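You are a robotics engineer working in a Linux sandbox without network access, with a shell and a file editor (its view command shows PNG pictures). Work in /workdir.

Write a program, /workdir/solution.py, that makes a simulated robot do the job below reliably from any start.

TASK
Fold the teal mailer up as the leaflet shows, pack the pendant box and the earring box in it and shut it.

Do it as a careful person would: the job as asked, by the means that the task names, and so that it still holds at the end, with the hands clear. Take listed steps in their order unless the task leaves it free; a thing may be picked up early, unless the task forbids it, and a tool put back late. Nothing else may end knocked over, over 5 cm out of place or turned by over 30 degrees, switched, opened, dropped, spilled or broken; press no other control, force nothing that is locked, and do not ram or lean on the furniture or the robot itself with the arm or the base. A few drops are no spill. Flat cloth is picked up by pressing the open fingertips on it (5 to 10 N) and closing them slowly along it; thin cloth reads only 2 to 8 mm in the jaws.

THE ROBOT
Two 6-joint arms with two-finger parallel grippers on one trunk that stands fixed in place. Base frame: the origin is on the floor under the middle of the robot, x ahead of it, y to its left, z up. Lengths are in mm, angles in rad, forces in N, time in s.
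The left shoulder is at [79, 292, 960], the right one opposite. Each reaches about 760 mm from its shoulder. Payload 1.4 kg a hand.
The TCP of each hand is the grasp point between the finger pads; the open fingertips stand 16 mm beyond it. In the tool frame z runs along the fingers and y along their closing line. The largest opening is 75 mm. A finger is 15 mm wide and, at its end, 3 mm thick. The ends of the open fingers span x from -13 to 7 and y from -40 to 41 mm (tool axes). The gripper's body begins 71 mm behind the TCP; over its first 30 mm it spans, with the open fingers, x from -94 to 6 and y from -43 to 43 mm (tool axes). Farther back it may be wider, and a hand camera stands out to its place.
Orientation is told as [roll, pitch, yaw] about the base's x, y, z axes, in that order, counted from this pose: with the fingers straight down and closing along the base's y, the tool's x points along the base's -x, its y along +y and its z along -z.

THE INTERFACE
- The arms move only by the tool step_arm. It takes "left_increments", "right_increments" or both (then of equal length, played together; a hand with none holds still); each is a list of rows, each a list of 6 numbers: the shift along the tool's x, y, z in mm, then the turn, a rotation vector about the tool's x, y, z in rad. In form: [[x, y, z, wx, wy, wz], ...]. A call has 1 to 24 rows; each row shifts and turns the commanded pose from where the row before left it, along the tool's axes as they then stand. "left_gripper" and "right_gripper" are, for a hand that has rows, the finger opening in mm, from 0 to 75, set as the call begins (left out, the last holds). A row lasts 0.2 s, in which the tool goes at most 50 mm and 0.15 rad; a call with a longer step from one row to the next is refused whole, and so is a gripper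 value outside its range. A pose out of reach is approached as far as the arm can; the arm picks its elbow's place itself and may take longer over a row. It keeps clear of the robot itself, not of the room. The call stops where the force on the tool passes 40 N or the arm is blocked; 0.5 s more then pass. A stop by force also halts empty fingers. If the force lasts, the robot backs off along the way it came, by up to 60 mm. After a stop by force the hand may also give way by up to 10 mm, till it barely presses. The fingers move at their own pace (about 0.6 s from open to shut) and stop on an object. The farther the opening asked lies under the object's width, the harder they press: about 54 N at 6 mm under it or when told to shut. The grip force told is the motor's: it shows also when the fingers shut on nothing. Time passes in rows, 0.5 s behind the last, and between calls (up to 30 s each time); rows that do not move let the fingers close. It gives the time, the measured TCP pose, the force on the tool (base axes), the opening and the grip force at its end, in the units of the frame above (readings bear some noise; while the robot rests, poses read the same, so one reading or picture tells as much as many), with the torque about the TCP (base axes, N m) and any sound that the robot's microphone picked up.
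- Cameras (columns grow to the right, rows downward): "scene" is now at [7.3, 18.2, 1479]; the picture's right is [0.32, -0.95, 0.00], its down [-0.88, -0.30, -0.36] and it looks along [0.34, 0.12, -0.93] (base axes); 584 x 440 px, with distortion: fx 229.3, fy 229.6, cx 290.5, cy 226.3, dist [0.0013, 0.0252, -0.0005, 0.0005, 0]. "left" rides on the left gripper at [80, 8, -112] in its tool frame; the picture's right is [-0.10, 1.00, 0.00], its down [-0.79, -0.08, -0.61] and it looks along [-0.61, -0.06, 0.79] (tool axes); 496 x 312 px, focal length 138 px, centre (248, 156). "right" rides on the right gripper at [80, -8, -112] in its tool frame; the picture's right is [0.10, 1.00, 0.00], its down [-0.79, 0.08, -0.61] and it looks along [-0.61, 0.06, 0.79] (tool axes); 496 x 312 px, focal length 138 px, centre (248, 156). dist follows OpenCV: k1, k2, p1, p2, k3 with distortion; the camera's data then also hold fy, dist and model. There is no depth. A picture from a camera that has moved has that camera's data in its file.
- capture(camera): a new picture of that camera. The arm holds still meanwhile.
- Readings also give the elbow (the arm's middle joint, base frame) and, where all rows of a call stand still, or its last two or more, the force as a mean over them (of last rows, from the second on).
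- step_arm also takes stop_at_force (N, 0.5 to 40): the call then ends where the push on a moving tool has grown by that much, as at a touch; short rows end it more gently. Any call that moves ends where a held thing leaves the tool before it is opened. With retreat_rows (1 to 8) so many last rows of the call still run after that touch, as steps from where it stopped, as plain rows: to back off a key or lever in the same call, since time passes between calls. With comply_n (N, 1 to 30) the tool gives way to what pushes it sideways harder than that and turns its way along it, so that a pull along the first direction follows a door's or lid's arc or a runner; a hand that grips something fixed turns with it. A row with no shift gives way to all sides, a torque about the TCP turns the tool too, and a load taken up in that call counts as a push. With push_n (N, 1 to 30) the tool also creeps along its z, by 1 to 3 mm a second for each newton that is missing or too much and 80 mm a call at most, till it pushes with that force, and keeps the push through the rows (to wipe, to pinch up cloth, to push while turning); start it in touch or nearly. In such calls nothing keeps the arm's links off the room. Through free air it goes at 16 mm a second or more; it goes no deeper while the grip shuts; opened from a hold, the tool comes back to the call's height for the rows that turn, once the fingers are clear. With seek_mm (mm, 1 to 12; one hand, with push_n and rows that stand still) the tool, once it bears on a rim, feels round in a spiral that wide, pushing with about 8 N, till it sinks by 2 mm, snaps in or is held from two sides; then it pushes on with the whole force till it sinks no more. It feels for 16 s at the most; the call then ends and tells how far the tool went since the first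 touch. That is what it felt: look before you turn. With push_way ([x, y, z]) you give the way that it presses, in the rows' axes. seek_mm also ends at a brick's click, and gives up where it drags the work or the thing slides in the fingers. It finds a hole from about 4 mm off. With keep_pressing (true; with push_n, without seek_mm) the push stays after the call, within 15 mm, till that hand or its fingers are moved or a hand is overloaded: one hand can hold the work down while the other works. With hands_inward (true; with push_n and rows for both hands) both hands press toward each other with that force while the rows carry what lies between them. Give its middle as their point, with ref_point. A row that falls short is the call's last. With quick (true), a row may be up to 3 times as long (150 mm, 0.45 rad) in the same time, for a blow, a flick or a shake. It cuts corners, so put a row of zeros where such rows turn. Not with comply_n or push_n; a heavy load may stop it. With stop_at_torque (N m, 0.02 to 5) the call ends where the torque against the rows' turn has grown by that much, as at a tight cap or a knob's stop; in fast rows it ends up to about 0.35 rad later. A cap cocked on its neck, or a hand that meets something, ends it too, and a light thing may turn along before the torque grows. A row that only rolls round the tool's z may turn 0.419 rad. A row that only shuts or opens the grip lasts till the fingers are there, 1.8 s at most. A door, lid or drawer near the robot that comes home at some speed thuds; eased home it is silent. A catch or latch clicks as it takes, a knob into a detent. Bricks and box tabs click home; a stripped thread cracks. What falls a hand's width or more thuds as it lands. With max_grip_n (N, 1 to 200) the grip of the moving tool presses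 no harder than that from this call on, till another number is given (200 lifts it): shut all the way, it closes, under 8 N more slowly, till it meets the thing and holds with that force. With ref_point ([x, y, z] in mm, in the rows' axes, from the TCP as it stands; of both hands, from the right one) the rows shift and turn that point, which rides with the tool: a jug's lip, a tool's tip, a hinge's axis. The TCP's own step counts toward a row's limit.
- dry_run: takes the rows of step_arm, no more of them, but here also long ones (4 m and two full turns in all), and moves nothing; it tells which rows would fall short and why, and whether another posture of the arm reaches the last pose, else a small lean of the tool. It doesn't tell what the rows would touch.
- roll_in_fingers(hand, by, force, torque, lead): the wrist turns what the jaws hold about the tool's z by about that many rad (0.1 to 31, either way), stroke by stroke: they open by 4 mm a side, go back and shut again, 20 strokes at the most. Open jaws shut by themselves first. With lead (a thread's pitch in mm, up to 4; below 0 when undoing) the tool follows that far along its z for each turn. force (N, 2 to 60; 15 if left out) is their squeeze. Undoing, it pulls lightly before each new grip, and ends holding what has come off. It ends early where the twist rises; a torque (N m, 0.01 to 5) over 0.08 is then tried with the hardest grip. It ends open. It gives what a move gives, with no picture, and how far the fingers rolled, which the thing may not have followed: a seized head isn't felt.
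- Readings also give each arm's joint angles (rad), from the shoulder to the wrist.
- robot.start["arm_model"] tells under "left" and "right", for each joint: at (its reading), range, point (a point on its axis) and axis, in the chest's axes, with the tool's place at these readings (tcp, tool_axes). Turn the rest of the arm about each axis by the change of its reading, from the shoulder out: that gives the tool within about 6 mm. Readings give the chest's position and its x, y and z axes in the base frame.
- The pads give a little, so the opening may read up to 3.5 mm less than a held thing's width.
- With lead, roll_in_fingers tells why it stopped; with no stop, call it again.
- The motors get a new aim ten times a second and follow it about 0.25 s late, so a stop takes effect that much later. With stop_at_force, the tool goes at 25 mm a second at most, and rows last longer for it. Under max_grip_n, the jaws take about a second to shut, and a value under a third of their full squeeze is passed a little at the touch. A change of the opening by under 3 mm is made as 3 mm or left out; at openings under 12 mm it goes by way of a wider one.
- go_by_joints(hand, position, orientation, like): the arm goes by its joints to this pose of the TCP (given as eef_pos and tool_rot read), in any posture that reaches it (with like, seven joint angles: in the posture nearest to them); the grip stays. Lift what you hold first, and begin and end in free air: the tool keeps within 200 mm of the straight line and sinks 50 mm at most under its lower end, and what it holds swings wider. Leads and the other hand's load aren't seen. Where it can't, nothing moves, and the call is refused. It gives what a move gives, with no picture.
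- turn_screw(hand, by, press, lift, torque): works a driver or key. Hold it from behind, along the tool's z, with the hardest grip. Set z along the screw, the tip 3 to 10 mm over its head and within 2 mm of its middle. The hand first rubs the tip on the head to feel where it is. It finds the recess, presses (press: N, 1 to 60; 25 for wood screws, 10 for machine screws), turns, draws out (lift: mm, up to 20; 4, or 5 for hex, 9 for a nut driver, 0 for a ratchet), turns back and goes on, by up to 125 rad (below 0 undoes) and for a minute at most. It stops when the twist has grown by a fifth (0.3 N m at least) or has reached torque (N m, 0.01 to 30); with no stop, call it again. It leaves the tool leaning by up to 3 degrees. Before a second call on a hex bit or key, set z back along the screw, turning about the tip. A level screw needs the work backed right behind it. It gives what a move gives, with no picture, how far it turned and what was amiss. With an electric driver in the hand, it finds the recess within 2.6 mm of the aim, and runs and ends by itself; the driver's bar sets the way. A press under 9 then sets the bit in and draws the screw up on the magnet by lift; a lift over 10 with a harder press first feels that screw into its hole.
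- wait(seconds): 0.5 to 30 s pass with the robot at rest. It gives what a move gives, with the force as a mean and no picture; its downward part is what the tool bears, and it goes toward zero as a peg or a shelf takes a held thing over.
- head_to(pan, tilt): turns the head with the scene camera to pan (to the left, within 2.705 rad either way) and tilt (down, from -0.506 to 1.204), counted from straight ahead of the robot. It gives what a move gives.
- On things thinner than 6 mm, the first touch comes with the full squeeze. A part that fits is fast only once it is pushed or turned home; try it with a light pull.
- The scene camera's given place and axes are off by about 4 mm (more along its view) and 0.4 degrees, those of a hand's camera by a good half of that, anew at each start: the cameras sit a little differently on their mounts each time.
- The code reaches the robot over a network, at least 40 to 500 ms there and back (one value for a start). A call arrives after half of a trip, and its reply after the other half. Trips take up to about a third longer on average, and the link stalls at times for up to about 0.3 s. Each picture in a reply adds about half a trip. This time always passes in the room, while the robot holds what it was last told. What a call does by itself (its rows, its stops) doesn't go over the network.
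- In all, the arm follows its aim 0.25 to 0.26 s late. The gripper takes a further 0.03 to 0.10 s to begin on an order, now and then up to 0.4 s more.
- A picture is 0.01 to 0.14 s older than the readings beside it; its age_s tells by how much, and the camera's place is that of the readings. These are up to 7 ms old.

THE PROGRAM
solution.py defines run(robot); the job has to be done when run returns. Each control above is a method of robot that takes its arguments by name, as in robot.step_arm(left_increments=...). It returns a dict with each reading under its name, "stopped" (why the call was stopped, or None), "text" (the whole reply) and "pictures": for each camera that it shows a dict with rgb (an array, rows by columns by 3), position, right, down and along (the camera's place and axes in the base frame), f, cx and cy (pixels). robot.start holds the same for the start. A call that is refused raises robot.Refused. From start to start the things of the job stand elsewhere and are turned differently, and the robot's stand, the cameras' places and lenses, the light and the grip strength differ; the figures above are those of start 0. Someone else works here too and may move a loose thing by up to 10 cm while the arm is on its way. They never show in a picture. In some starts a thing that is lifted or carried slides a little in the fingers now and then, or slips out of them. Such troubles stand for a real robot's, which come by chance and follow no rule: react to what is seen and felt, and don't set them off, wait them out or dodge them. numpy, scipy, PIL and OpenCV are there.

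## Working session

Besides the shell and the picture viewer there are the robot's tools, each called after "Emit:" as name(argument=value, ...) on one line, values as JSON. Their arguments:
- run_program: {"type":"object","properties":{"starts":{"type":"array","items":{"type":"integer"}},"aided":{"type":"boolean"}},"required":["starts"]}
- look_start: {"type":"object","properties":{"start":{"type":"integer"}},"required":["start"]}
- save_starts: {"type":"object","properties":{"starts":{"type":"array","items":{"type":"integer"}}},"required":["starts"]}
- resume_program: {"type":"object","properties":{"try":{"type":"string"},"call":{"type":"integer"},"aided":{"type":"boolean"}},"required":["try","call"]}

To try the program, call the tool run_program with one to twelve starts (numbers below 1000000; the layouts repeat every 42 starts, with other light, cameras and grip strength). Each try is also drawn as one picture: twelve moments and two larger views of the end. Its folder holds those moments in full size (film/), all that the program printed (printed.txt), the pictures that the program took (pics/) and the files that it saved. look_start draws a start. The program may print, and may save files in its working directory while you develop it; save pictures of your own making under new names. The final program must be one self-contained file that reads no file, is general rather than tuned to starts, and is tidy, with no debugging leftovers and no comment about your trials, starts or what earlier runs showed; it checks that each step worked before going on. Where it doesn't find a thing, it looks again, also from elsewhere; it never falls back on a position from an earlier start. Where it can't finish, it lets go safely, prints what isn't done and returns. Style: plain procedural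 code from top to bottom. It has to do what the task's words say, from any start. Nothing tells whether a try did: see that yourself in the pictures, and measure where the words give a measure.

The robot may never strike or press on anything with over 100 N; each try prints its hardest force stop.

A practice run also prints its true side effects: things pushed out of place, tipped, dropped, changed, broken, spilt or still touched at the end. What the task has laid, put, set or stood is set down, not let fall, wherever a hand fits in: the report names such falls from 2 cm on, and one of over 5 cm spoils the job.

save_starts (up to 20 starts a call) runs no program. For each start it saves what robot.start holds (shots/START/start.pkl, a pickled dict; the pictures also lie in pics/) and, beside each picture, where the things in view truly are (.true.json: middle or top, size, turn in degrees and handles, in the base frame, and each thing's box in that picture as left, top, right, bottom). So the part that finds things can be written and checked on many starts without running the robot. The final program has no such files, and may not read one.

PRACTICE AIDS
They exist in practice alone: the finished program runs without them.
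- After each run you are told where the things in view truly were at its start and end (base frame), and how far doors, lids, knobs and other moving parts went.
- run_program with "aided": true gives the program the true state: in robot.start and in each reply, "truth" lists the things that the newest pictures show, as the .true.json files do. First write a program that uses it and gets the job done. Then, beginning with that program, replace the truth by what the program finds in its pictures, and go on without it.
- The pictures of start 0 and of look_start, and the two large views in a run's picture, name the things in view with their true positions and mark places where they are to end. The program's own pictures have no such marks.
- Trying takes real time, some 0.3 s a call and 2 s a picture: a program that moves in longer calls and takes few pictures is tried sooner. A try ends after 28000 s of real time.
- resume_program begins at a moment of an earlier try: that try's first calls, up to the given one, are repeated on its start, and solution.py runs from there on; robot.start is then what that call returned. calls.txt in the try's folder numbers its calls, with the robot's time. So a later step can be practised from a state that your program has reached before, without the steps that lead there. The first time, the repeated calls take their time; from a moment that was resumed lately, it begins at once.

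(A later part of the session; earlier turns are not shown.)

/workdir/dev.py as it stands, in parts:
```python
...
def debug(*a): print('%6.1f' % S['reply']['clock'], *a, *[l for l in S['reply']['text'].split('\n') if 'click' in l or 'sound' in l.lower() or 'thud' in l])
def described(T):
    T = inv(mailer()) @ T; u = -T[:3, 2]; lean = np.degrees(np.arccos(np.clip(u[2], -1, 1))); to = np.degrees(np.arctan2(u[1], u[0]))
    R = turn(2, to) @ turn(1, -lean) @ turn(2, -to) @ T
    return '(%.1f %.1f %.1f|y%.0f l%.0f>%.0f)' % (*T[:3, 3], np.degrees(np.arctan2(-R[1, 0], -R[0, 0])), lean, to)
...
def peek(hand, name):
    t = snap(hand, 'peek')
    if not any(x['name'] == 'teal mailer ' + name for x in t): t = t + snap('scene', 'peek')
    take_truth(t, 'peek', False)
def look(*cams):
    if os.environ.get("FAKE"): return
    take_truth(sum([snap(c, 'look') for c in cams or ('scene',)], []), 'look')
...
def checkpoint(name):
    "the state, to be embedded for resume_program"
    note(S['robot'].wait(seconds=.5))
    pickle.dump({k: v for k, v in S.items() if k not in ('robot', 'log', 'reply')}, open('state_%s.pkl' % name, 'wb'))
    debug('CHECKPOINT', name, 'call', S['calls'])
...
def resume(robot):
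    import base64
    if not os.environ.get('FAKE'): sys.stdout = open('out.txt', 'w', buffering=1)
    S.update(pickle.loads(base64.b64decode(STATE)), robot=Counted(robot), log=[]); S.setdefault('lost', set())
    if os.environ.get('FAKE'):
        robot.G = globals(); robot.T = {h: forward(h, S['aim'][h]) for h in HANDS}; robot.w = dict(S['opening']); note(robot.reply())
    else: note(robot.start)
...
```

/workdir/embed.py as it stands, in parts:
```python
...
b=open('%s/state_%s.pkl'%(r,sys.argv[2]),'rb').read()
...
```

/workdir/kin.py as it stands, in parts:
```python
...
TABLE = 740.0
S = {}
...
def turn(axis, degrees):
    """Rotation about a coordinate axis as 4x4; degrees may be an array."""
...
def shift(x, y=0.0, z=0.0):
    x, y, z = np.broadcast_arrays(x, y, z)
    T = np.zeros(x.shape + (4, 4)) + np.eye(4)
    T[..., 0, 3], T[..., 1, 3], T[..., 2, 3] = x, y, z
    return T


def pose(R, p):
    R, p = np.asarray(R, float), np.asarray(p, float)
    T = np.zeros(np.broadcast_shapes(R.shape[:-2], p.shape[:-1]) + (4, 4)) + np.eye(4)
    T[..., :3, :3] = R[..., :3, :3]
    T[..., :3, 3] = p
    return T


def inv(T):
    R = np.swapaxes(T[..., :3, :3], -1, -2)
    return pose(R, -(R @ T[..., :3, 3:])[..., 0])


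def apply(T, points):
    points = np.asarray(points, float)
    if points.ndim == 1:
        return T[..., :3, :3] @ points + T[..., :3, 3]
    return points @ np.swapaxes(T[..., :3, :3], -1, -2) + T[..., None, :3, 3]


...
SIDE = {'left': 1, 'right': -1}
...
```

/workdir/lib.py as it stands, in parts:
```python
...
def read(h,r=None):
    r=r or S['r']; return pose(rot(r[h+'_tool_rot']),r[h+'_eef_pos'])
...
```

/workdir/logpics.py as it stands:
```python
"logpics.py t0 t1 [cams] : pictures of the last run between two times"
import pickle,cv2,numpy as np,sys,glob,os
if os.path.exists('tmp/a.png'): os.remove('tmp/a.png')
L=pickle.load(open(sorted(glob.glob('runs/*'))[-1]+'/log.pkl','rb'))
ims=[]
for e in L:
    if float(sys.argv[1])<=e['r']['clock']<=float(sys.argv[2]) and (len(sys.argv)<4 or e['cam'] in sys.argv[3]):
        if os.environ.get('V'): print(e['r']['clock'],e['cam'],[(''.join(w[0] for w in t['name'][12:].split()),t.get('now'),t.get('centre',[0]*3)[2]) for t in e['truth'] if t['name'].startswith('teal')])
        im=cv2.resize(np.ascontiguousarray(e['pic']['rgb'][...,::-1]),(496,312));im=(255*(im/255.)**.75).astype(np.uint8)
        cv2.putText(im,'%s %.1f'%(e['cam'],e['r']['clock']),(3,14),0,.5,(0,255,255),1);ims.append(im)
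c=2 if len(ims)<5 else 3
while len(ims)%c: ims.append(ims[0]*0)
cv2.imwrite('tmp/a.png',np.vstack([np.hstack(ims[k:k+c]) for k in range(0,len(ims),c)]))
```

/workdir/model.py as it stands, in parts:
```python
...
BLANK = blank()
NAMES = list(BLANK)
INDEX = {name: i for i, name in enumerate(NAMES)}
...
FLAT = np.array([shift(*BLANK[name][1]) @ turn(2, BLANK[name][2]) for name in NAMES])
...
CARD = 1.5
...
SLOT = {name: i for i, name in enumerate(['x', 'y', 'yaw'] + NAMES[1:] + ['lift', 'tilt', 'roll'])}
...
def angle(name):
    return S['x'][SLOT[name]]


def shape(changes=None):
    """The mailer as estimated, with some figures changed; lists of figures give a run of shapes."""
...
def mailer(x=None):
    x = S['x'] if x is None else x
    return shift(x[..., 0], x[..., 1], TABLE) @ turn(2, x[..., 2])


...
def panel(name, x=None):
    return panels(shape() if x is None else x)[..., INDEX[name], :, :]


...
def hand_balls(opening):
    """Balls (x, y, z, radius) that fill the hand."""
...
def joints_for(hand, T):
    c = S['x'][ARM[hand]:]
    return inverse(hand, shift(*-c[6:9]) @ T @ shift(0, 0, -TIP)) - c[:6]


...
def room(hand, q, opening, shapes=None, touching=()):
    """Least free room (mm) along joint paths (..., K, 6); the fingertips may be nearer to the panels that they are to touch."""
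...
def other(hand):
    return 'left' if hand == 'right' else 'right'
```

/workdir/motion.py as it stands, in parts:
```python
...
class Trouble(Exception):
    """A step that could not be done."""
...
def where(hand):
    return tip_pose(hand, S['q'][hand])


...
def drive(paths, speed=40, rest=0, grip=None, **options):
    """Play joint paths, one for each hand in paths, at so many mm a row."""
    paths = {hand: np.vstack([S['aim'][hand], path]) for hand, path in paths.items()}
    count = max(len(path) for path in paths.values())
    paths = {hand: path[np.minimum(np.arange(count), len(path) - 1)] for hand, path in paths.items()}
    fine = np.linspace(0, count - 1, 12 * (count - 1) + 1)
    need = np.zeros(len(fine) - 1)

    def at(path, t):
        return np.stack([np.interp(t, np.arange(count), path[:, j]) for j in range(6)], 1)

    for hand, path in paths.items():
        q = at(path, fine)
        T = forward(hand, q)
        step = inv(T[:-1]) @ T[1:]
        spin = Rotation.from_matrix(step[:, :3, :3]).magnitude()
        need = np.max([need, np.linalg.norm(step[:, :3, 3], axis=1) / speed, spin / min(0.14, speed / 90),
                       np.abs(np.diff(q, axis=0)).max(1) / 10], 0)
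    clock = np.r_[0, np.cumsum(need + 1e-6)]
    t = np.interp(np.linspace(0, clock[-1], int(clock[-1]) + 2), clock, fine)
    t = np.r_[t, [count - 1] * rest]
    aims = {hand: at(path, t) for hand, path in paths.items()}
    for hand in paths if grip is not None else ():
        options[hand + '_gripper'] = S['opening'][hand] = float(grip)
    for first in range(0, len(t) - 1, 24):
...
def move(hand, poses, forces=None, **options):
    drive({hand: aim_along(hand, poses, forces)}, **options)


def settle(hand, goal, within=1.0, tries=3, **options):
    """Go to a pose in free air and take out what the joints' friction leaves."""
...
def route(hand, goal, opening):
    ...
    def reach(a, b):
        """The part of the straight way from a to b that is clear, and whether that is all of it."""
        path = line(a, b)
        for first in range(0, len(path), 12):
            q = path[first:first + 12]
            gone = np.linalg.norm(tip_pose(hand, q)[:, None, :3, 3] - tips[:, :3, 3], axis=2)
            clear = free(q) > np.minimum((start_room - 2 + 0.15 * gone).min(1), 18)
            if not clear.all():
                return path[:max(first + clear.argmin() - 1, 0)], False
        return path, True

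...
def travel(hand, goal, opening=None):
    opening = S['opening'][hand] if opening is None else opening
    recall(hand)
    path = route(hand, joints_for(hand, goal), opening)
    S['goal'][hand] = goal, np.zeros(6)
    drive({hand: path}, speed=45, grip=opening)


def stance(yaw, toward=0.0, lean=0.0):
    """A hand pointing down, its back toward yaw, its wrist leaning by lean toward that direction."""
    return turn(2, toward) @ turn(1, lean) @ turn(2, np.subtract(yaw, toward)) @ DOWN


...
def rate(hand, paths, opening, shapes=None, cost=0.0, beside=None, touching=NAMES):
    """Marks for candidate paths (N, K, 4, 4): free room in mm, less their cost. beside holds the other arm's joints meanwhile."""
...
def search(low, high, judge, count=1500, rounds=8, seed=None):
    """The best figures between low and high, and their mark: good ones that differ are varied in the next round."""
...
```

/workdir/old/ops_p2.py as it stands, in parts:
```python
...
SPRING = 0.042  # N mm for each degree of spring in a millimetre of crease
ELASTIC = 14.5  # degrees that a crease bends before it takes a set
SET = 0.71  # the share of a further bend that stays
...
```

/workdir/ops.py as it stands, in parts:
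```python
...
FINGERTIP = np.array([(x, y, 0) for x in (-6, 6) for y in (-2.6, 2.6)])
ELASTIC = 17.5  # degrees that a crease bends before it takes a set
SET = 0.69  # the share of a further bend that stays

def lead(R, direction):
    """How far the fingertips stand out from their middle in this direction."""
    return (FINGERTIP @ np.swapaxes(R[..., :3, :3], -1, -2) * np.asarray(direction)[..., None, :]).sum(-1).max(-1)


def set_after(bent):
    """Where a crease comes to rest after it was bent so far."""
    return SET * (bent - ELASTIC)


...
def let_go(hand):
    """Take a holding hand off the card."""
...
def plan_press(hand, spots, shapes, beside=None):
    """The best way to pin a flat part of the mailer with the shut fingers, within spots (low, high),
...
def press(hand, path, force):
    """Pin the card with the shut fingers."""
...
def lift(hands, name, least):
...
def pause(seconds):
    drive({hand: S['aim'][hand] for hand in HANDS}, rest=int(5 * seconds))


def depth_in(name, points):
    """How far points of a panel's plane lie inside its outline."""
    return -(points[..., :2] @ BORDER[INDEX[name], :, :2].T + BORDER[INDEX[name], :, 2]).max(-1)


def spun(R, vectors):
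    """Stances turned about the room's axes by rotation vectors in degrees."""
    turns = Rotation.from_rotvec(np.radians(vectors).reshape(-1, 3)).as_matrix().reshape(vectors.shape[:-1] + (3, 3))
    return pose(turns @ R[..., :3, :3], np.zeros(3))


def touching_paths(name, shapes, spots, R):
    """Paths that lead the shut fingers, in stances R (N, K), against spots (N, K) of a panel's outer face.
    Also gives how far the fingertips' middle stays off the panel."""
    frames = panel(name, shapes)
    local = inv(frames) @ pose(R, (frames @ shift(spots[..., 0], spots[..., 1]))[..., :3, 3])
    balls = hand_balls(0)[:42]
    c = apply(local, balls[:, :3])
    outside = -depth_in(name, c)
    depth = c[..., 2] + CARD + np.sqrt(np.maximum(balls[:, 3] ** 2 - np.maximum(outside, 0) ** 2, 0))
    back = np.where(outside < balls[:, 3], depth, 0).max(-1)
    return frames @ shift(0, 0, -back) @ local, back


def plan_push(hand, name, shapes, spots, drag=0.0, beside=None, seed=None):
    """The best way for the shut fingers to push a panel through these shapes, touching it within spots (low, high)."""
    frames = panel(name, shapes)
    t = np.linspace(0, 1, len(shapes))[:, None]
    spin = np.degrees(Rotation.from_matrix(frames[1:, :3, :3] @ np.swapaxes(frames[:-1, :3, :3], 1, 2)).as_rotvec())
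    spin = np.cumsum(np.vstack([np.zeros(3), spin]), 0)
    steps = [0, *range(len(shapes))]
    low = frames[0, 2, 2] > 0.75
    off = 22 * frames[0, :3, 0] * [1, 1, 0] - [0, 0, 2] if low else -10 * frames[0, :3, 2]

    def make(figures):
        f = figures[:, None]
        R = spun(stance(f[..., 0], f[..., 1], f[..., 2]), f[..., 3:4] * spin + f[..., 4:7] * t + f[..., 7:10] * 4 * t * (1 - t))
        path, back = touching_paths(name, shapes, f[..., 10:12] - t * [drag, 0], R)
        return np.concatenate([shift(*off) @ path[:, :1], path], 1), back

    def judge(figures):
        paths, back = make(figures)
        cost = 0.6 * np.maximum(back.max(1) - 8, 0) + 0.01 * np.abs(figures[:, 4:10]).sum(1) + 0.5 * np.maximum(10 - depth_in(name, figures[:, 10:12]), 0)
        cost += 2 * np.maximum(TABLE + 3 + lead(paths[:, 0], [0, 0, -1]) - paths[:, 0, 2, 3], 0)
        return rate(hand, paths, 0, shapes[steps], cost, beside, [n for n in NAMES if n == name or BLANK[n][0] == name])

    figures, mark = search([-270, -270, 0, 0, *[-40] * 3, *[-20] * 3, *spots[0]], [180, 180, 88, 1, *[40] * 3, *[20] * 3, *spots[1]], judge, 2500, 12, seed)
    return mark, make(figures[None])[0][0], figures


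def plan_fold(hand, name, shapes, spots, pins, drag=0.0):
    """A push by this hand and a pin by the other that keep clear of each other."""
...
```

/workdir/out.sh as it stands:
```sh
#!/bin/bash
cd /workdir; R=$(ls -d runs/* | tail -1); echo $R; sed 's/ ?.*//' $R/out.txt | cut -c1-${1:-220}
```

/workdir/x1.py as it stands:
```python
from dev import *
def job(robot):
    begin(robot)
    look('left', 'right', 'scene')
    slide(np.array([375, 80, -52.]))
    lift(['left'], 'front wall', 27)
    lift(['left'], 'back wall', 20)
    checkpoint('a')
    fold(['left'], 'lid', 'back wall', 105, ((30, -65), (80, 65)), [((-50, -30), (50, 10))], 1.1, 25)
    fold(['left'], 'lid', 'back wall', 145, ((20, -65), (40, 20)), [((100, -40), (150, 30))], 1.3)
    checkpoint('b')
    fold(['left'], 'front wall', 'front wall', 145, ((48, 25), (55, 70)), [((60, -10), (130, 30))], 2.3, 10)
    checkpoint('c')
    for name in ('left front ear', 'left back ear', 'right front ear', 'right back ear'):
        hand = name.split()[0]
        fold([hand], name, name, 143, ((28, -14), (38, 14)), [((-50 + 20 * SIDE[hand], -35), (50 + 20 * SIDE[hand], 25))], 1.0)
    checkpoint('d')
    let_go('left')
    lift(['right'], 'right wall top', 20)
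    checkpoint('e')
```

```bash
cd /workdir && ./out.sh 170 | grep -v 'touch\|begun' | awk '!/TRUTH peek/ || NR%1==0' | cut -c1-170
```

```text
runs/044_start15
   0.0 TRUTH  ([446.0, 45.0, 741.0], -75.0, 0) 
   0.0 TRUTH look ([446.0, 45.0, 741.0], -75.0, 0) 
   0.0 slide [410.5  62.5 -63.8] -1.147216332429771
  10.0 press left (-54.1 165.1 4.0|y155 l12>-142) (-59.5 162.2 1.2|y155 l10>-139) [-2.3, 0.5, 5.2]
  17.2 press right (49.7 -82.6 3.9|y-148 l9>-107) (48.4 -86.8 3.9|y-148 l7>-107) [0.0, 0.4, 10.7]
  19.6 TRUTH look ([420.0, 60.0, 742.0], -68.0, 0) 
  22.3 TRUTH look ([379.0, 78.0, 742.0], -54.0, 0) 
  26.6 lever left front wall 47.96659251910682 mark 13.3 (-39.9 -77.0 1.5|y0 l2>-87) (-39.9 -67.2 25.3|y1 l39>95)
  43.5 gripped 69.8 11.7 (-38.5 -84.9 1.2|y-0 l1>-96) [-1.4, 2.9, 25.3]
  49.9 rolled 58.1 (-37.7 -70.0 19.6|y1 l38>96) (-39.6 -72.6 25.3|y1 l39>95) [-7.4, -0.7, 20.7]
  49.9 TRUTH peek ([380.0, 80.0, 742.0], -54.0, 0) fw 16.6 low 0.9
  55.6 TRUTH look ([381.0, 79.0, 742.0], -54.0, 0) fw 16.6 low 0.7
  55.6 lever left front wall 76.6456622160975 mark 7.9 (-39.5 -76.6 6.1|y-0 l5>90) (-39.5 -57.2 31.9|y7 l59>104)
  69.1 gripped 69.4 7.4 (-31.5 -80.2 5.2|y0 l6>110) [-1.3, 1.7, 25.7]
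  76.6 rolled 58.6 (-31.9 -57.2 25.3|y8 l57>106) (-40.1 -59.3 31.9|y7 l59>104) [-6.9, -5.1, 23.4]
  76.6 TRUTH peek ([386.0, 82.0, 741.0], -54.0, 0) fw 70.4 low 0.8 rbe 0.5 row 0.6
  82.5 TRUTH look ([387.0, 83.0, 742.0], -54.0, 0) fw 34.5 low 0.5 rbe 0.5
  82.5 lever left back wall 47.05955198794414 mark 13.2 (-104.1 76.0 1.5|y0 l2>93) (-104.1 66.9 24.0|y0 l38>-88)
  94.5 gripped 71.5 10.9 (-101.2 72.6 -0.5|y1 l2>108) [-4.9, 1.8, 21.1]
 101.1 rolled 57.4 (-99.4 55.6 17.6|y-1 l34>-90) (-103.3 62.1 24.0|y0 l38>-88) [0.4, 1.7, 25.9]
 101.1 TRUTH peek ([387.0, 79.0, 742.0], -53.0, 0) fw 34.4 lbe 0.8
 106.2 TRUTH look ([387.0, 79.0, 742.0], -53.0, 0) fw 34.4 lbe 0.8 rbe 0.5
 106.2 lever left back wall 47.87886928945352 mark 13.5 (-104.4 76.0 1.5|y0 l2>92) (-104.4 66.6 24.2|y0 l39>-90)
 117.9 gripped 70.6 13.3 (-101.8 74.1 -0.7|y1 l2>107) [-4.0, 1.3, 21.2]
 124.5 rolled 55.7 (-100.5 56.6 17.3|y-1 l35>-92) (-104.5 63.7 24.2|y0 l39>-90) [-2.0, 1.3, 27.2]
 124.5 TRUTH peek ([387.0, 77.0, 742.0], -52.0, 0) fw 34.4 lbe 1.4 rbe 0.5
 129.6 TRUTH look ([387.0, 76.0, 742.0], -52.0, 0) fw 34.4 lbe 1.4 rbe 0.5
 129.6 lever left back wall 47.86558577925542 mark 13.5 (-104.0 76.0 1.5|y0 l2>91) (-104.0 66.6 24.2|y-0 l39>-90)
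 141.3 gripped 71.0 10.1 (-100.8 75.0 -0.9|y0 l2>101) [-6.3, 1.6, 23.6]
 147.8 rolled 58.6 (-100.0 61.8 19.3|y0 l36>-92) (-103.0 64.3 24.2|y-0 l39>-90) [1.9, 3.3, 22.2]
 147.8 TRUTH peek ([384.0, 73.0, 742.0], -53.0, 0) fw 34.4 bw 9.9 l -1.1 lbe 0.5 rbe 0.5
 152.7 TRUTH look ([385.0, 72.0, 751.0], -52.0, 10) fw 34.4 bw 10.5 l -1.0 lbe 0.5 rbe 0.5
 152.7 lever left back wall 75.18199687384916 mark 7.1 (-104.3 75.8 5.0|y0 l3>-90) (-104.3 55.8 30.5|y0 l60>-90)
 166.2 gripped 69.3 9.9 (-96.3 77.2 2.5|y0 l3>-125) [-2.5, -0.5, 23.5]
 174.0 rolled 57.9 (-98.8 51.9 23.8|y-1 l56>-92) (-104.6 57.6 30.5|y0 l60>-90) [-2.4, -0.8, 31.4]
 174.0 TRUTH peek ([384.0, 71.0, 742.0], -53.0, 0) fw 34.4 bw 11.0 l -0.5 low 0.5 llw -1.0 rbe 0.5
 180.1 TRUTH look ([384.0, 72.0, 752.0], -52.0, 11) fw 34.4 bw 11.3 l -0.5 rbe 0.5
 180.1 lever left back wall 76.09637517773524 mark 7.4 (-104.1 75.8 5.0|y-0 l3>-93) (-104.1 55.6 30.6|y-1 l60>-91)
 194.2 gripped 68.5 9.1 (-97.4 76.3 2.5|y0 l4>-133) [-3.2, 1.5, 22.6]
 201.9 rolled 57.1 (-97.3 56.2 25.1|y-1 l58>-93) (-105.2 56.9 30.6|y-1 l60>-91) [5.7, 4.9, 27.7]
 201.9 TRUTH peek ([379.0, 69.0, 743.0], -54.0, 1) fw 34.3 bw 63.0 lbe 1.5 low 1.0 llw -1.0
 207.0 TRUTH look ([375.0, 67.0, 741.0], -55.0, 0) fw 34.3 bw 25.9 l -1.3 lbe 1.1 lwt 0.5 llw 0.8
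 208.4 CHECKPOINT a call 130
 208.4 plan left lid push 1.5 pin 13.4 (-65.0 186.6 49.2|y107 l67>168) (-65.0 28.5 117.1|y31 l60>162) (0.7 -9.0 5.4|y0 l30>-65)
 224.5 press right (0.7 -9.0 5.4|y0 l30>-65) (2.6 -21.3 -2.6|y0 l26>-64) [3.0, 7.9, 16.6]
 224.5 TRUTH look ([375.0, 67.0, 741.0], -55.0, 0) fw 34.3 bw 25.9 l -1.3 lbe 1.1 lwt 0.5
 224.5 push left lid mark 1.7 (-65.0 185.8 50.9|y83 l74>168) (-65.0 124.2 111.8|y40 l84>151) (-65.0 27.5 116.8|y8 l64>151)
 237.0 pushed 48.5 (-64.4 150.0 98.2|y54 l83>156) (-65.0 147.0 97.8|y53 l84>156)
 237.0 TRUTH peek ([374.0, 66.0, 741.0], -55.0, 0) fw 34.3 bw 45.9 l 2.8 lbe 1.1 llw 0.8
 239.5 pushed 82.39999999999999 (-65.6 73.6 127.9|y21 l79>147) (-65.0 74.8 124.2|y19 l78>146)
 239.5 TRUTH peek ([374.0, 66.0, 741.0], -55.0, 0) fw 34.3 bw 78.5 l 6.0 lbe 1.1 llw 0.8
 241.5 pushed 105.0 (-64.5 26.5 118.4|y8 l65>150) (-65.0 27.5 116.8|y8 l64>151)
 241.5 TRUTH peek ([374.0, 66.0, 741.0], -55.0, 0) fw 34.3 bw 102.3 l 4.1 lbe 1.1 llw 0.8
 248.9 TRUTH look ([374.0, 66.0, 741.0], -55.0, 0) fw 34.3 bw 51.2 l 1.0 lbe 1.1 llw 0.7
 248.9 plan left lid push 13.5 pin 12.7 (-12.5 120.5 77.2|y87 l77>145) (-12.5 -30.2 63.1|y97 l57>164) (139.5 -5.9 6.3|y36 l36>-18)
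 263.2 press right (139.5 -5.9 6.3|y36 l36>-18) (147.1 -10.5 -1.4|y36 l32>-17) [-2.2, 1.3, 20.7]
 263.2 TRUTH look ([374.0, 66.0, 741.0], -55.0, 0) fw 34.3 bw 51.0 l 1.0 lbe 1.1 llw 0.7 rwt 0.9
 263.2 push left lid mark 13.9 (-20.0 121.3 77.6|y88 l76>145) (-20.0 54.9 104.6|y75 l70>151) (-20.0 -30.4 64.1|y75 l59>158)
 272.2 pushed 77.85714285714286 (-22.3 75.6 102.9|y79 l73>148) (-20.0 78.9 101.0|y78 l72>149)
 272.2 TRUTH peek ([374.0, 66.0, 741.0], -55.0, 0) bw 80.2 l 1.2 lbe 1.1 llw 0.7 rwt 0.9
 274.4 pushed 118.14285714285714 (-23.2 4.5 94.2|y73 l66>154) (-20.0 7.7 94.9|y73 l65>155)
 274.4 TRUTH peek ([374.0, 66.0, 741.0], -55.0, 0) fw 34.2 bw 118.8 l 3.4 lbe 1.1 llw 0.7 rwt 0.9
 276.1 pushed 145.0 (-20.6 -31.5 68.6|y75 l60>157) (-20.0 -30.4 64.1|y75 l59>158)
 276.1 TRUTH peek ([374.0, 66.0, 741.0], -55.0, 0) fw 34.2 bw 137.9 l 12.2 llw 0.7 rbe -3.6 rwt 0.9
 283.3 TRUTH look ([374.0, 66.0, 741.0], -54.0, 0) fw 34.2 bw 75.2 l 1.3 lbe -1.2 llw 0.7 rbe -1.2 rwt 0.9
 284.7 CHECKPOINT b call 176
 284.7 plan left front wall push 5.4 pin 8.8 (56.5 -103.1 20.2|y-14 l27>-126) (56.5 -18.9 30.2|y15 l43>-178) (112.9 21.4 6.8|y91 l54>-22)
 304.6 press right (112.9 21.4 6.8|y91 l54>-22) (119.1 16.5 -2.6|y90 l50>-22) [-1.8, 2.1, 19.2]
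 304.6 TRUTH look ([374.0, 66.0, 742.0], -55.0, 0) fw 34.2 bw 75.2 l 1.3 lbe -1.1 llw 0.7 rbe -1.1 rwt 0.9
 304.6 push left front wall mark 4.8 (55.3 -104.2 20.9|y-13 l27>-136) (55.3 -67.1 50.0|y-10 l30>-175) (55.3 -17.7 30.8|y16 l41>-173)
 315.8 pushed 65.85714285714286 (54.5 -78.7 45.3|y-11 l28>-163) (55.3 -82.2 44.3|y-12 l27>-166)
 315.8 TRUTH peek ([374.0, 66.0, 741.0], -55.0, 0) fw 67.7 bw 75.1 l 1.3 lbe -1.1 rbe -1.1 rwt 0.9
 317.5 pushed 113.34285714285714 (54.4 -38.0 45.9|y-1 l36>180) (55.3 -37.2 46.9|y0 l36>-180)
 317.5 TRUTH peek ([374.0, 66.0, 741.0], -55.0, 0) fw 109.8 bw 75.1 l 1.3 lbe -1.1 rbe -1.1 rwt 0.9
 318.8 pushed 145.0 (54.0 -24.3 32.1|y15 l41>-176) (55.3 -17.7 30.8|y16 l41>-173)
 318.8 TRUTH peek ([374.0, 66.0, 741.0], -55.0, 0) fw 135.1 bw 75.1 l 1.3 lfe -0.5 lbe -1.1 rfe -0.9 rbe -1.1 rwt 0.9
 324.5 TRUTH look ([374.0, 66.0, 742.0], -55.0, 0) fw 75.7 bw 75.0 l 1.3 lfe -1.2 lbe -1.1 rfe -1.3 rbe -1.1 rwt 0.9
 325.9 CHECKPOINT c call 200
 325.9 plan left left front ear push 9.1 pin 12.1 (-125.8 -72.8 41.0|y-32 l4>21) (-67.4 -33.4 51.1|y-57 l12>-163) (31.2 2.8 7.3|y87 l48>-41)
 342.4 press right (31.2 2.8 7.3|y87 l48>-41) (34.8 -8.8 -0.9|y85 l45>-39) [4.7, 5.6, 18.5]
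 342.4 TRUTH look ([402.0, 99.0, 741.0], -78.0, 0) fw 75.6 bw 67.8 lfe -1.2 lbe -1.1 rfe -1.3 rbe -1.1 rwt 0.6
 342.4 push left left front ear mark 13.0 (-126.7 -70.6 41.0|y166 l25>-161) (-112.7 -33.6 50.4|y143 l30>-176) (-64.8 -35.3 50.0|y143 l10>-179)
 353.0 pushed 39.99999999999999 (-123.4 -38.0 46.6|y150 l30>-170) (-121.3 -42.8 48.1|y149 l30>-173)
 353.0 TRUTH peek ([402.0, 99.0, 741.0], -78.0, 0) fw 86.1 bw 67.8 lfe 30.6 lbe -1.0 lwt 1.1 liw 0.9 rfe -1.3 rbe -1.1 rwt 0.6
 354.5 pushed 101.79999999999998 (-85.2 -24.3 56.5|y138 l26>-179) (-88.8 -26.0 52.4|y139 l24>-180)
 354.5 TRUTH peek ([402.0, 99.0, 741.0], -78.0, 0) fw 79.8 bw 67.8 lfe 107.2 lbe -1.0 lwt 1.1 liw 0.9 llw 0.7 rfe -1.3 rbe -1.1 rwt 0.6
 355.8 pushed 143.0 (-60.4 -36.8 51.2|y142 l12>178) (-64.8 -35.3 50.0|y143 l10>-179)
 355.8 TRUTH peek ([402.0, 99.0, 741.0], -78.0, 0) fw 62.8 bw 67.8 lfe 137.2 lbe -1.0 lwt 1.1 llw 0.7 rfe -1.3 rbe -1.1 rwt 0.6
 361.0 TRUTH look ([402.0, 99.0, 741.0], -78.0, 0) fw 62.9 bw 67.8 lfe 76.0 lbe -1.0 lwt 1.1 liw 0.9 llw 0.7 rfe -1.3 rbe -1.1 rwt 0.6
 361.0 plan left left back ear push 12.4 pin 14.1 (-126.6 76.4 38.0|y85 l52>168) (-62.5 45.1 50.8|y141 l56>-149) (19.8 -2.8 4.3|y74 l13>-52)
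 374.5 press right (19.8 -2.8 4.3|y74 l13>-52) (23.4 -9.1 1.5|y74 l12>-52) [0.5, 0.6, 17.1]
 374.5 TRUTH look ([402.0, 98.0, 741.0], -78.0, 0) fw 62.9 bw 67.8 lfe 75.9 lbe -1.0 lwt 1.1 liw 0.9 llw 0.7 rfe -1.3 rbe -1.1
 374.5 push left left back ear mark 12.5 (-126.6 76.4 38.2|y85 l53>168) (-112.6 40.6 52.8|y100 l56>178) (-62.7 44.8 51.1|y134 l58>-153)
 383.8 pushed 40.142857142857146 (-124.3 47.4 45.1|y94 l55>171) (-122.2 50.5 48.8|y94 l55>173)
 383.8 TRUTH peek ([402.0, 98.0, 741.0], -78.0, 0) fw 62.9 bw 72.3 lfe 75.9 lbe 38.4 lwt 1.1 liw 0.9 llw 0.7 rfe -1.3 rbe -1.1
 385.5 pushed 101.85714285714286 (-84.9 27.4 54.7|y115 l58>-172) (-85.1 34.0 55.5|y115 l57>-170)
 385.5 TRUTH peek ([402.0, 98.0, 741.0], -78.0, 0) fw 62.9 bw 68.2 lfe 75.9 lbe 101.9 lwt 1.1 liw 0.9 llw 0.7 rfe -1.3 rbe -1.1
 387.0 pushed 143.0 (-63.3 38.4 47.7|y133 l57>-155) (-62.7 44.8 51.1|y134 l58>-153)
 387.0 TRUTH peek ([402.0, 98.0, 741.0], -78.0, 0) fw 62.9 bw 60.0 lfe 75.9 lbe 131.7 lwt 1.1 liw 0.9 llw 0.7 rfe -1.3 rbe -1.1
 392.6 TRUTH look ([402.0, 98.0, 741.0], -78.0, 0) fw 62.9 bw 56.6 lfe 75.9 lbe 73.9 lwt 1.0 liw 0.9 llw 0.7 rfe -1.2 rbe -1.1 rwt 0.6
 392.6 plan right right front ear push 14.3 pin 14.7 (125.1 -77.9 34.2|y30 l54>-38) (65.6 -46.9 50.1|y58 l41>-17) (-19.8 -5.2 3.0|y98 l0>-180)
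 409.2 press left (-19.8 -5.2 3.0|y98 l0>-180) (-19.8 -1.1 0.6|y98 l1>-104) [-3.7, 1.9, 20.4]
 409.2 TRUTH look ([402.0, 98.0, 741.0], -78.0, 0) fw 62.9 bw 56.6 lfe 75.9 lbe 73.9 lwt 1.0 liw 0.9 llw 0.7 rfe -1.2 rbe -1.0
 409.2 push right right front ear mark 14.4 (125.1 -77.9 33.9|y32 l56>-38) (110.8 -44.5 51.0|y45 l56>-29) (66.0 -46.3 50.1|y41 l47>-35)
 419.9 pushed 39.99999999999999 (119.0 -49.1 49.0|y41 l57>-32) (119.1 -52.2 47.0|y42 l57>-31)
 419.9 TRUTH peek ([402.0, 98.0, 741.0], -78.0, 0) fw 90.5 bw 56.6 lfe 75.9 lbe 73.9 lwt 1.0 rfe 8.8 rbe -1.0 rwt 0.5
 421.4 pushed 101.79999999999998 (86.2 -51.8 52.0|y47 l53>-26) (88.2 -38.4 54.1|y46 l53>-30)
 421.4 TRUTH peek ([402.0, 98.0, 741.0], -78.0, 0) fw 92.8 bw 56.6 lfe 75.9 lbe 73.9 lwt 1.0 rfe 18.3 rbe -1.0 rwt 0.5
 422.6 pushed 143.0 (67.3 -56.3 45.5|y42 l46>-31) (66.0 -46.3 50.1|y41 l47>-35)
 422.6 TRUTH peek ([403.0, 99.0, 741.0], -78.0, 0) fw 92.8 bw 56.7 lfe 75.9 lbe 73.9 lwt 1.0 rfe 16.7 rbe -1.0 rwt 0.5
 427.9 TRUTH look ([404.0, 99.0, 741.0], -77.0, 0) fw 81.4 bw 56.9 lfe 75.8 lbe 73.9 lwt 1.0 rfe 11.6 rbe -1.0 rwt 0.5
 427.9 plan right right back ear push 9.2 pin 13.5 (125.7 84.2 29.7|y111 l67>-1) (62.9 54.3 49.1|y49 l34>-49) (-20.4 -16.6 4.4|y90 l20>-166)
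 440.2 press left (-20.4 -16.6 4.4|y90 l20>-166) (-27.5 -16.1 0.5|y91 l18>-164) [-2.1, -0.3, 17.1]
 440.2 TRUTH look ([404.0, 99.0, 741.0], -77.0, 0) fw 75.8 bw 56.9 lfe 75.8 lbe 73.9 lwt 1.0 rfe 11.4 rbe -1.0 rwt 0.5
 440.2 push right right back ear mark 10.2 (126.7 82.1 27.2|y115 l67>-0) (112.7 47.6 49.7|y87 l66>-15) (62.0 52.1 46.7|y56 l50>-40)
 450.7 pushed 40.142857142857146 (120.6 48.8 44.2|y96 l68>-8) (122.1 56.3 44.0|y96 l68>-10)
 450.7 TRUTH peek ([404.0, 99.0, 741.0], -77.0, 0) fw 75.8 bw 61.3 lfe 75.8 lbe 73.8 lwt 0.9 rfe 11.4 rbe 1.3 rwt 0.5
 452.4 pushed 101.85714285714286 (84.0 33.7 51.3|y72 l60>-24) (85.6 41.6 53.6|y70 l60>-27)
 452.4 TRUTH peek ([404.0, 99.0, 741.0], -77.0, 0) fw 75.8 bw 61.3 lfe 75.8 lbe 73.8 rfe 11.4 rbe 1.3 rwt 0.5
 453.6 pushed 143.0 (59.8 50.3 47.5|y58 l52>-39) (62.0 52.1 46.7|y56 l50>-40)
 453.6 TRUTH peek ([404.0, 99.0, 741.0], -77.0, 0) fw 75.8 bw 61.3 lfe 75.8 lbe 73.8 lwt 0.9 rfe 11.4 rbe 1.2 rwt 0.5
 458.9 TRUTH look ([404.0, 99.0, 741.0], -77.0, 0) fw 75.8 bw 61.3 lfe 75.8 lbe 73.8 lwt 0.9 rfe 11.4 rbe 1.2 rwt 0.5
 460.3 CHECKPOINT d call 297
 462.2 lever right right wall top 45.26064944705161 mark 12.0 (187.0 -27.6 1.9|y90 l2>-2) (177.5 -27.6 26.5|y92 l40>-172)
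 475.4 gripped 73.4 9.3 (184.4 -27.7 -1.0|y90 l1>12) [-0.7, 0.6, 19.1]
 482.4 rolled 60.0 (173.9 -27.5 22.4|y93 l39>-173) (172.8 -26.4 26.5|y92 l40>-172) [-1.8, -7.5, 18.7]
 482.4 TRUTH peek ([403.0, 107.0, 742.0], -77.0, 0) fw 75.7 bw 61.5 lfe 75.7 liw 0.8 llw 0.6 rfe 11.4 rbe 1.2 rwt 1.5 riw 42.5
 488.1 TRUTH look ([405.0, 108.0, 742.0], -77.0, 0) fw 75.7 bw 61.5 lfe 75.7 liw 0.8 llw 0.6 rfe 11.4 rbe 1.2 riw 17.8
 488.1 lever right right wall top 54.98296401606305 mark 3.8 (186.4 -28.8 7.5|y90 l7>170) (176.2 -28.8 27.3|y93 l42>-170)
 500.9 gripped 70.9 7.5 (190.5 -26.5 5.0|y90 l7>173) [-0.8, 0.3, 20.8]
 507.4 rolled 60.2 (177.1 -26.6 22.6|y94 l41>-170) (178.1 -27.7 27.3|y93 l42>-170) [2.8, -4.1, 22.2]
 507.4 TRUTH peek ([405.0, 111.0, 742.0], -77.0, 0) fw 75.7 bw 61.7 lfe 75.6 liw 0.8 llw 0.6 rfe 11.3 rbe 1.2 rwt 4.7 riw 51.1
 513.1 TRUTH look ([405.0, 112.0, 742.0], -78.0, 0) fw 75.6 bw 61.8 lfe 75.6 liw 0.8 llw 0.6 rfe 11.3 rbe 1.2 riw 25.0
 514.5 CHECKPOINT e call 331
```

```bash
cd /workdir
python3 logpics.py 324 343 && ls runs/044_start15/film && grep -n '^## 20[0-9]' runs/044_start15/texts.txt | cut -c1-200
```

```text
00_0s.png
01_23s.png
02_69s.png
03_101s.png
04_138s.png
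05_194s.png
06_264s.png
07_325s.png
08_361s.png
09_410s.png
10_485s.png
11_515s.png
3012:## 200 wait {'seconds': 0.5} 
3034:## 201 step_arm {'right_increments': 4} 
3055:## 202 step_arm {'right_increments': 2} 
3076:## 203 step_arm {'left_gripper': 0.0, 'left_increments': 9} 
3097:## 204 step_arm {'right_gripper': 0.0, 'right_increments': 5} 
3118:## 205 step_arm {'right_increments': 2} 
3139:## 206 step_arm {'right_increments': 1} 
3160:## 207 step_arm {'right_increments': 11} 
3181:## 208 capture {'camera': 'left'} 
3183:## 209 capture {'camera': 'right'} 
```

View /workdir/tmp/a.png

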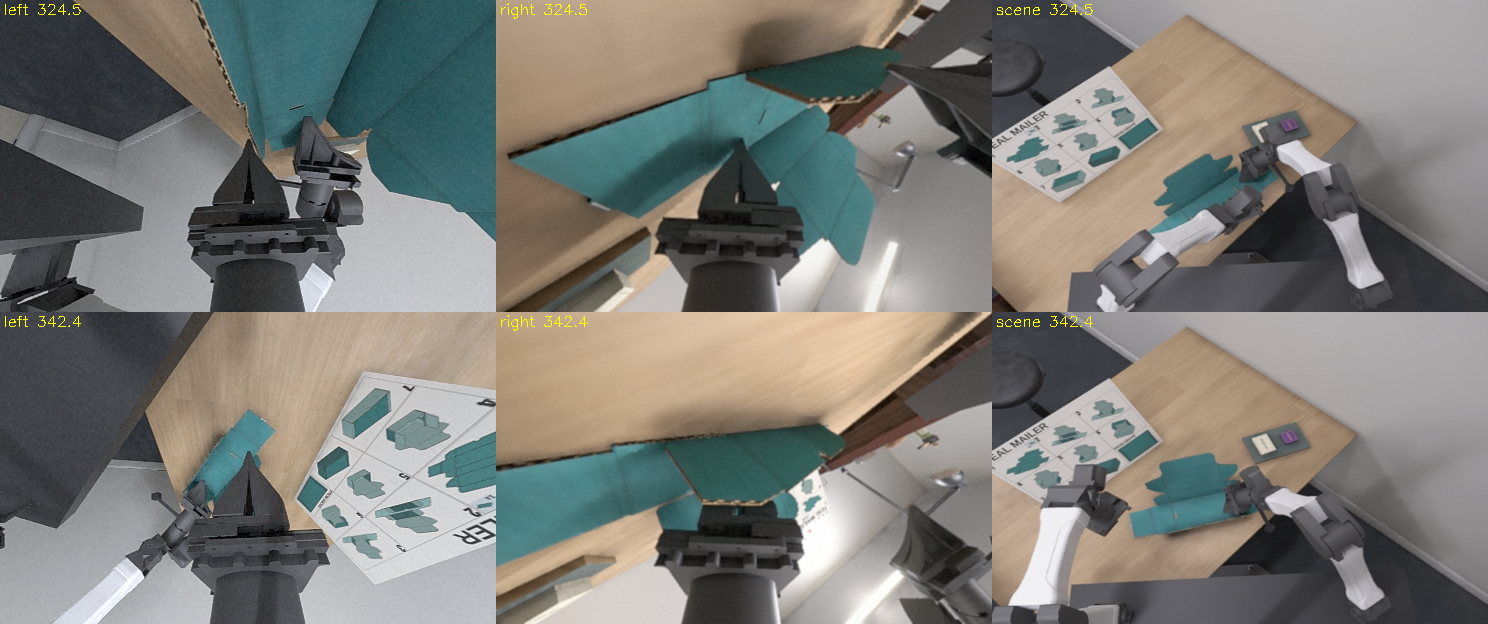

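```bash
cd /workdir && python3 - <<'E'
s=open('motion.py').read()
s=s.replace("""    need = np.zeros(len(fine) - 1)
""","""    need = np.zeros(len(fine) - 1)
    speed = np.interp(fine[1:], np.arange(1, count), np.resize(speed, count - 1))
""")
s=s.replace("spin / min(0.14, speed / 90)","spin / np.minimum(0.14, speed / 150)")
s=s.replace("""    S['goal'][hand] = goal, np.zeros(6)
    drive({hand: path}, speed=45, grip=opening)""","""    S['goal'][hand] = goal, np.zeros(6)
    drive({hand: path}, speed=np.clip(0.7 * room(hand, path[:, None], opening), 10, 45), grip=opening)""")
s=s.replace("np.minimum((start_room - 2 + 0.15 * gone).min(1), 18)","np.minimum((start_room - 2 + 0.15 * gone).min(1), 22)")
open('motion.py','w').write(s)

s=open('ops.py').read()
s=s.replace("ELASTIC = 17.5","ELASTIC = 14.5").replace("SET = 0.69","SET = 0.625")
i=s.index('def touching_paths')
s=s[:i]+'''def touching_paths(name, shapes, spots, R):
    """Paths that lead the shut fingers, in stances R (N, K), against spots (N, K) of a panel's outer face.
    Also gives how much nearer than their tips the fingers come to the panel farther back."""
    frames = panel(name, shapes)
    local = inv(frames) @ pose(R, (frames @ shift(spots[..., 0], spots[..., 1]))[..., :3, 3])
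    balls = hand_balls(0)[:42]
    c = apply(local, balls[:, :3])
    outside = -depth_in(name, c)
    depth = c[..., 2] + CARD + np.sqrt(np.maximum(balls[:, 3] ** 2 - np.maximum(outside, 0) ** 2, 0))
    depth = np.where(outside < balls[:, 3], depth, 0)
    return frames @ shift(0, 0, -depth.max(-1)) @ local, (depth - 0.1 * balls[:, 2]).max(-1) - depth[..., :6].max(-1)


def plan_push(hand, job, beside=None, seed=None):
    """The best way for the shut fingers to push a panel through the job's shapes."""
    name, shapes = job['panel'], shape(job['bends'])
    spots = np.sort(apply(inv(FLAT[INDEX[name]]), np.c_[job['spots'], [0, 0]])[:, :2], 0)
    frames = panel(name, shapes)
    t = np.linspace(0, 1, len(shapes))[:, None]
    spin = np.degrees(Rotation.from_matrix(frames[1:, :3, :3] @ np.swapaxes(frames[:-1, :3, :3], 1, 2)).as_rotvec())
    spin = np.cumsum(np.vstack([np.zeros(3), spin]), 0)
    steps = [0, *range(len(shapes))]
    low = frames[0, 2, 2] > 0.75
    off = 22 * frames[0, :3, 0] * [1, 1, 0] - [0, 0, 2] if low else -12 * frames[0, :3, 2]

    def make(figures):
        f = figures[:, None]
        R = spun(stance(f[..., 0], f[..., 1], f[..., 2]), f[..., 3:4] * spin + f[..., 4:7] * t + f[..., 7:10] * 4 * t * (1 - t))
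        path, flank = touching_paths(name, shapes, f[..., 10:12] - t * [job.get('drag', 0), 0], R)
        return np.concatenate([shift(*off) @ path[:, :1], path], 1), flank

    def judge(figures):
        paths, flank = make(figures)
        cost = 0.6 * np.maximum(flank.max(1) - job.get('flank', 6), 0) + 0.01 * np.abs(figures[:, 4:10]).sum(1)
        cost += 0.5 * np.maximum(10 - depth_in(name, figures[:, 10:12]), 0)
        cost += 2 * np.maximum(TABLE + 3 + lead(paths[:, 0], [0, 0, -1]) - paths[:, 0, 2, 3], 0)
        return rate(hand, paths, 0, shapes[steps], cost, beside, [n for n in NAMES if n == name or BLANK[n][0] == name])

    figures, mark = search([-270, -270, 0, 0, *[-40] * 3, *[-20] * 3, *spots[0]], [180, 180, 88, 1, *[40] * 3, *[20] * 3, *spots[1]], judge, 2500, 12, seed)
    return mark, make(figures[None])[0][0], figures


def plan_fold(hand, job):
    """A push by this hand and a pin by the other that keep clear of each other."""
    def pinning(path):
        return max((plan_press(other(hand), region, shape(job['bends']), joints_for(hand, path[1:])) for region in job['pins']), key=lambda plan: plan[0])

    mark, path, seed = plan_push(hand, job)
    held, pin = pinning(path)
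    if held < min(mark, 5):
        mark, path, seed = plan_push(hand, job, joints_for(other(hand), pin[2]), seed)
        held, pin = pinning(path)
    debug('plan', hand, job['panel'], 'push %.1f pin %.1f' % (mark, held), described(path[1]), described(path[-1]), described(pin[2]))
    return min(mark, held), hand, pin, seed


def push(hand, job, path):
    """Bend creases with the shut fingers on a panel, and let them come back to rest."""
    normals = panel(job['panel'], shape(job['bends']))[:, :3, 2]
    crease, bent = next(iter(job['bends'].items()))
    rest = max(set_after(bent[-1]), bent[0])
    travel(hand, path[0], 0)
    settle(hand, path[0], within=2.5, tries=1)
    for steps in np.array_split(np.arange(len(bent)), 3):
        move(hand, path[1:][steps], job['force'] * normals[steps], speed=10)
        debug('pushed', [int(b[steps[-1]]) for b in job['bends'].values()], described(where(hand)), described(path[1:][steps[-1]]))
        peek(hand, crease)
    pause(job.get('hold', 2))
    steps = np.arange(len(bent) - 2, max(np.searchsorted(bent, rest - 4) - 2, -1), -1)
    move(hand, path[1:][steps], job['force'] * normals[steps] * np.maximum(bent[steps, None] - rest, 0) / (bent[-1] - rest), speed=10)
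    move(hand, shift(*(-6 * normals[steps[-1]])) @ path[1:][steps[-1]] @ shift(0, 0, -15), speed=20)
    for crease, bent in job['bends'].items():
        S['x'][SLOT[crease]] = max(set_after(bent[-1]), bent[0])


def fold(hands, make_job):
    """One hand pins the mailer, the other bends creases. The job tells the panel to push, the spots on the blank
    where to push it and where to pin the mailer, the run of angles and the force that they take."""
    mark, hand, pin, seed = max((plan_fold(hand, make_job()) for hand in hands), key=lambda plan: plan[0])
    if mark < -15:
        raise Trouble('the hands cannot fold the ' + make_job()['panel'])
    let_go(hand)
    press(other(hand), pin, 23)
    look('left', 'right', 'scene')
    mark, path, _ = plan_push(hand, make_job(), S['q'][other(hand)], seed)
    debug('push', hand, 'mark %.1f' % mark, described(path[1]), described(path[len(path) // 2]), described(path[-1]))
    push(hand, make_job(), path)
    look('left', 'right', 'scene')


def run_to(crease, most, count=8):
    return {crease: np.linspace(angle(crease), most, count), 'tilt': np.zeros(count)}


def ear_job(name, most=143):
    x, y = -SIDE[name.split()[0]], 1 if 'back' in name else -1
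    return dict(panel=name, bends=run_to(name, most), spots=[(122 * x, 67 * y), (128 * x, 74 * y)], force=1.0, flank=1,
                pins=[((-50 - 20 * x, -35), (50 - 20 * x, 25))])


def strip_job(side, most=125):
    x = -SIDE[side]
    outer, top, inner = (side + name for name in (' outer wall', ' wall top', ' inner wall'))
    more = max(most - angle(top) - angle(inner), 0) / 2 * np.r_[0, [0.16] * 5, 0.37, 0.58, 0.79, 1]
    bends = {outer: np.interp(range(10), [0, 5], [angle(outer), 92]), top: angle(top) + more, inner: angle(inner) + more}
    return dict(panel=inner, bends=bends, spots=[(208 * x, -30), (214 * x, 15)], force=1.3, drag=8, pins=[((-35 - 35 * x, -35), (35 - 35 * x, 25))])


def plan_clamp(hand, side):
    """The open fingers lay the rolled strip over with the inner one, come down astride the wall and shut on it."""
    x = -SIDE[side]
    outer, top, inner = (side + name for name in (' outer wall', ' wall top', ' inner wall'))
    start = apply(inv(mailer()) @ panel(inner), [42, 0, -CARD])
    inner_tip = np.array([(abs(start[0]) + 22, max(start[2], 70)), (54, 76), (54, 50), (54, 24), (66, 24), (78, 24), (85, 24)])
    openings = np.array([46, 46, 46, 46, 34, 20, 10])
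    fold_by = np.array([0, 85, 115, 145, 160, 175, 180]) / 2
    shapes = shape({outer: [angle(outer)] + [90] * 6, top: [angle(top), *fold_by[1:]], inner: [angle(inner), *fold_by[1:]]})

    def make(figures):
        way, ahead, y, swing, roll = figures.T[:, :, None]
        R = turn(1, x * roll * np.r_[1, 1, 0.5, [0] * 4]) @ turn(2, swing * np.r_[1, 1, 0.5, [0] * 4]) @ turn(0, ahead) @ stance(90 * np.sign(way))
        tips = np.stack(np.broadcast_arrays(x * inner_tip[:, 0], y, inner_tip[:, 1]), -1)
        return mailer() @ pose(R, tips + R[..., :3, 1] * np.sign(R[..., :1, 1]) * x * openings[:, None] / 2)

    def judge(figures):
        cost = 0.1 * np.abs(figures[:, 1:] - [10, 0, 0, 0]).sum(1)
        return rate(hand, make(figures)[:, :4], 46, shapes[:4], cost, None, [outer, top, inner, side + ' front ear', side + ' back ear'])

    figures, mark = search([-1, -30, -22, -20, -15], [1, 45, 22, 20, 25], judge, 300, 5)
    return mark, hand, make(figures[None])[0], openings, shapes


def clamp(hands, side):
    mark, hand, path, openings, shapes = max((plan_clamp(hand, side) for hand in hands), key=lambda plan: plan[0])
    debug('clamp', hand, 'mark %.1f' % mark, described(path[0]), described(path[1]), described(path[3]))
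    x = -SIDE[side]
    held, pin = plan_press(other(hand), ((-35 - 35 * x, -35), (35 - 35 * x, 25)), shapes, joints_for(hand, path))
    debug('pin', held)
    press(other(hand), pin, 23)
    travel(hand, path[0], openings[0])
    for T, opening in zip(path[1:], openings[1:]):
        move(hand, T, speed=8, grip=opening)
        debug('clamping', S['reply'][hand + '_width'], described(where(hand)), described(T), S['reply'][hand + '_force'])
        peek(hand, side + ' inner wall')
    for force in (12, 30):
        move(hand, path[-1], grip=0, max_grip_n=force, rest=2)
        debug('squeezed', S['reply'][hand + '_width'], S['reply'][hand + '_grasp_force'], described(where(hand)), S['reply'][hand + '_force'])
        peek(hand, side + ' inner wall')
    move(hand, path[-1], grip=26, max_grip_n=200)
    peek(hand, side + ' inner wall')
    move(hand, path[-1] @ shift(0, 0, -70), speed=10)
    look('left', 'right', 'scene')
'''
s=s.replace("""    for crease, bent in job['bends'].items():
        S['x'][SLOT[crease]] = max(set_after(bent[-1]), bent[0])""","""    for crease, bent in job['bends'].items():
        S['x'][SLOT[crease]] = max(set_after(bent[-1]), bent[0])""")
open('ops.py','w').write(s)
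open('x1.py','w').write('''from dev import *
def job(robot):
    resume(robot)
    look('left', 'right', 'scene')
    lift(['left'], 'left wall top', 20)
    for name in ('right front ear', 'right back ear'):
        fold(['right'], lambda: ear_job(name))
    fold(['left'], lambda: dict(panel='lid', bends=run_to('back wall', 92, 4), spots=[(-70, 134), (30, 170)], force=1.0, pins=[((-20, -30), (70, 20))]))
    checkpoint('a')
    fold(['left'], lambda: strip_job('left'))
    checkpoint('b')
    clamp(['left'], 'left')
    checkpoint('c')
    fold(['right'], lambda: strip_job('right'))
    checkpoint('d')
    clamp(['right'], 'right')
    checkpoint('e')
''')
E
python3 embed.py 44 e && ./mk.sh kin.py model.py motion.py ops.py dev.py state.py x1.py && time python3 fake.py 15 2>&1 | grep -v 'TRUTH\|touch\|gripped\|begun\|rolled\|pushed\|clamping\|squeezed' | cut -c1-200
```

```text
044_start15 call 331
Traceback (most recent call last):
  File "solution.py", line 996, in run
    try: job(robot)
         ~~~^^^^^^^
  File "solution.py", line 1004, in job
    lift(['left'], 'left wall top', 20)
    ~~~~^^^^^^^^^^^^^^^^^^^^^^^^^^^^^^^
  File "solution.py", line 747, in lift
    lever(hands, name)
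    ~~~~~^^^^^^^^^^^^^
  File "solution.py", line 712, in lever
    raise Trouble('no hand can reach the ' + name)
Trouble: no hand can reach the left wall top
calls 0 cpu 1
real	0m1.721s
user	0m1.703s
sys	0m0.167s
```

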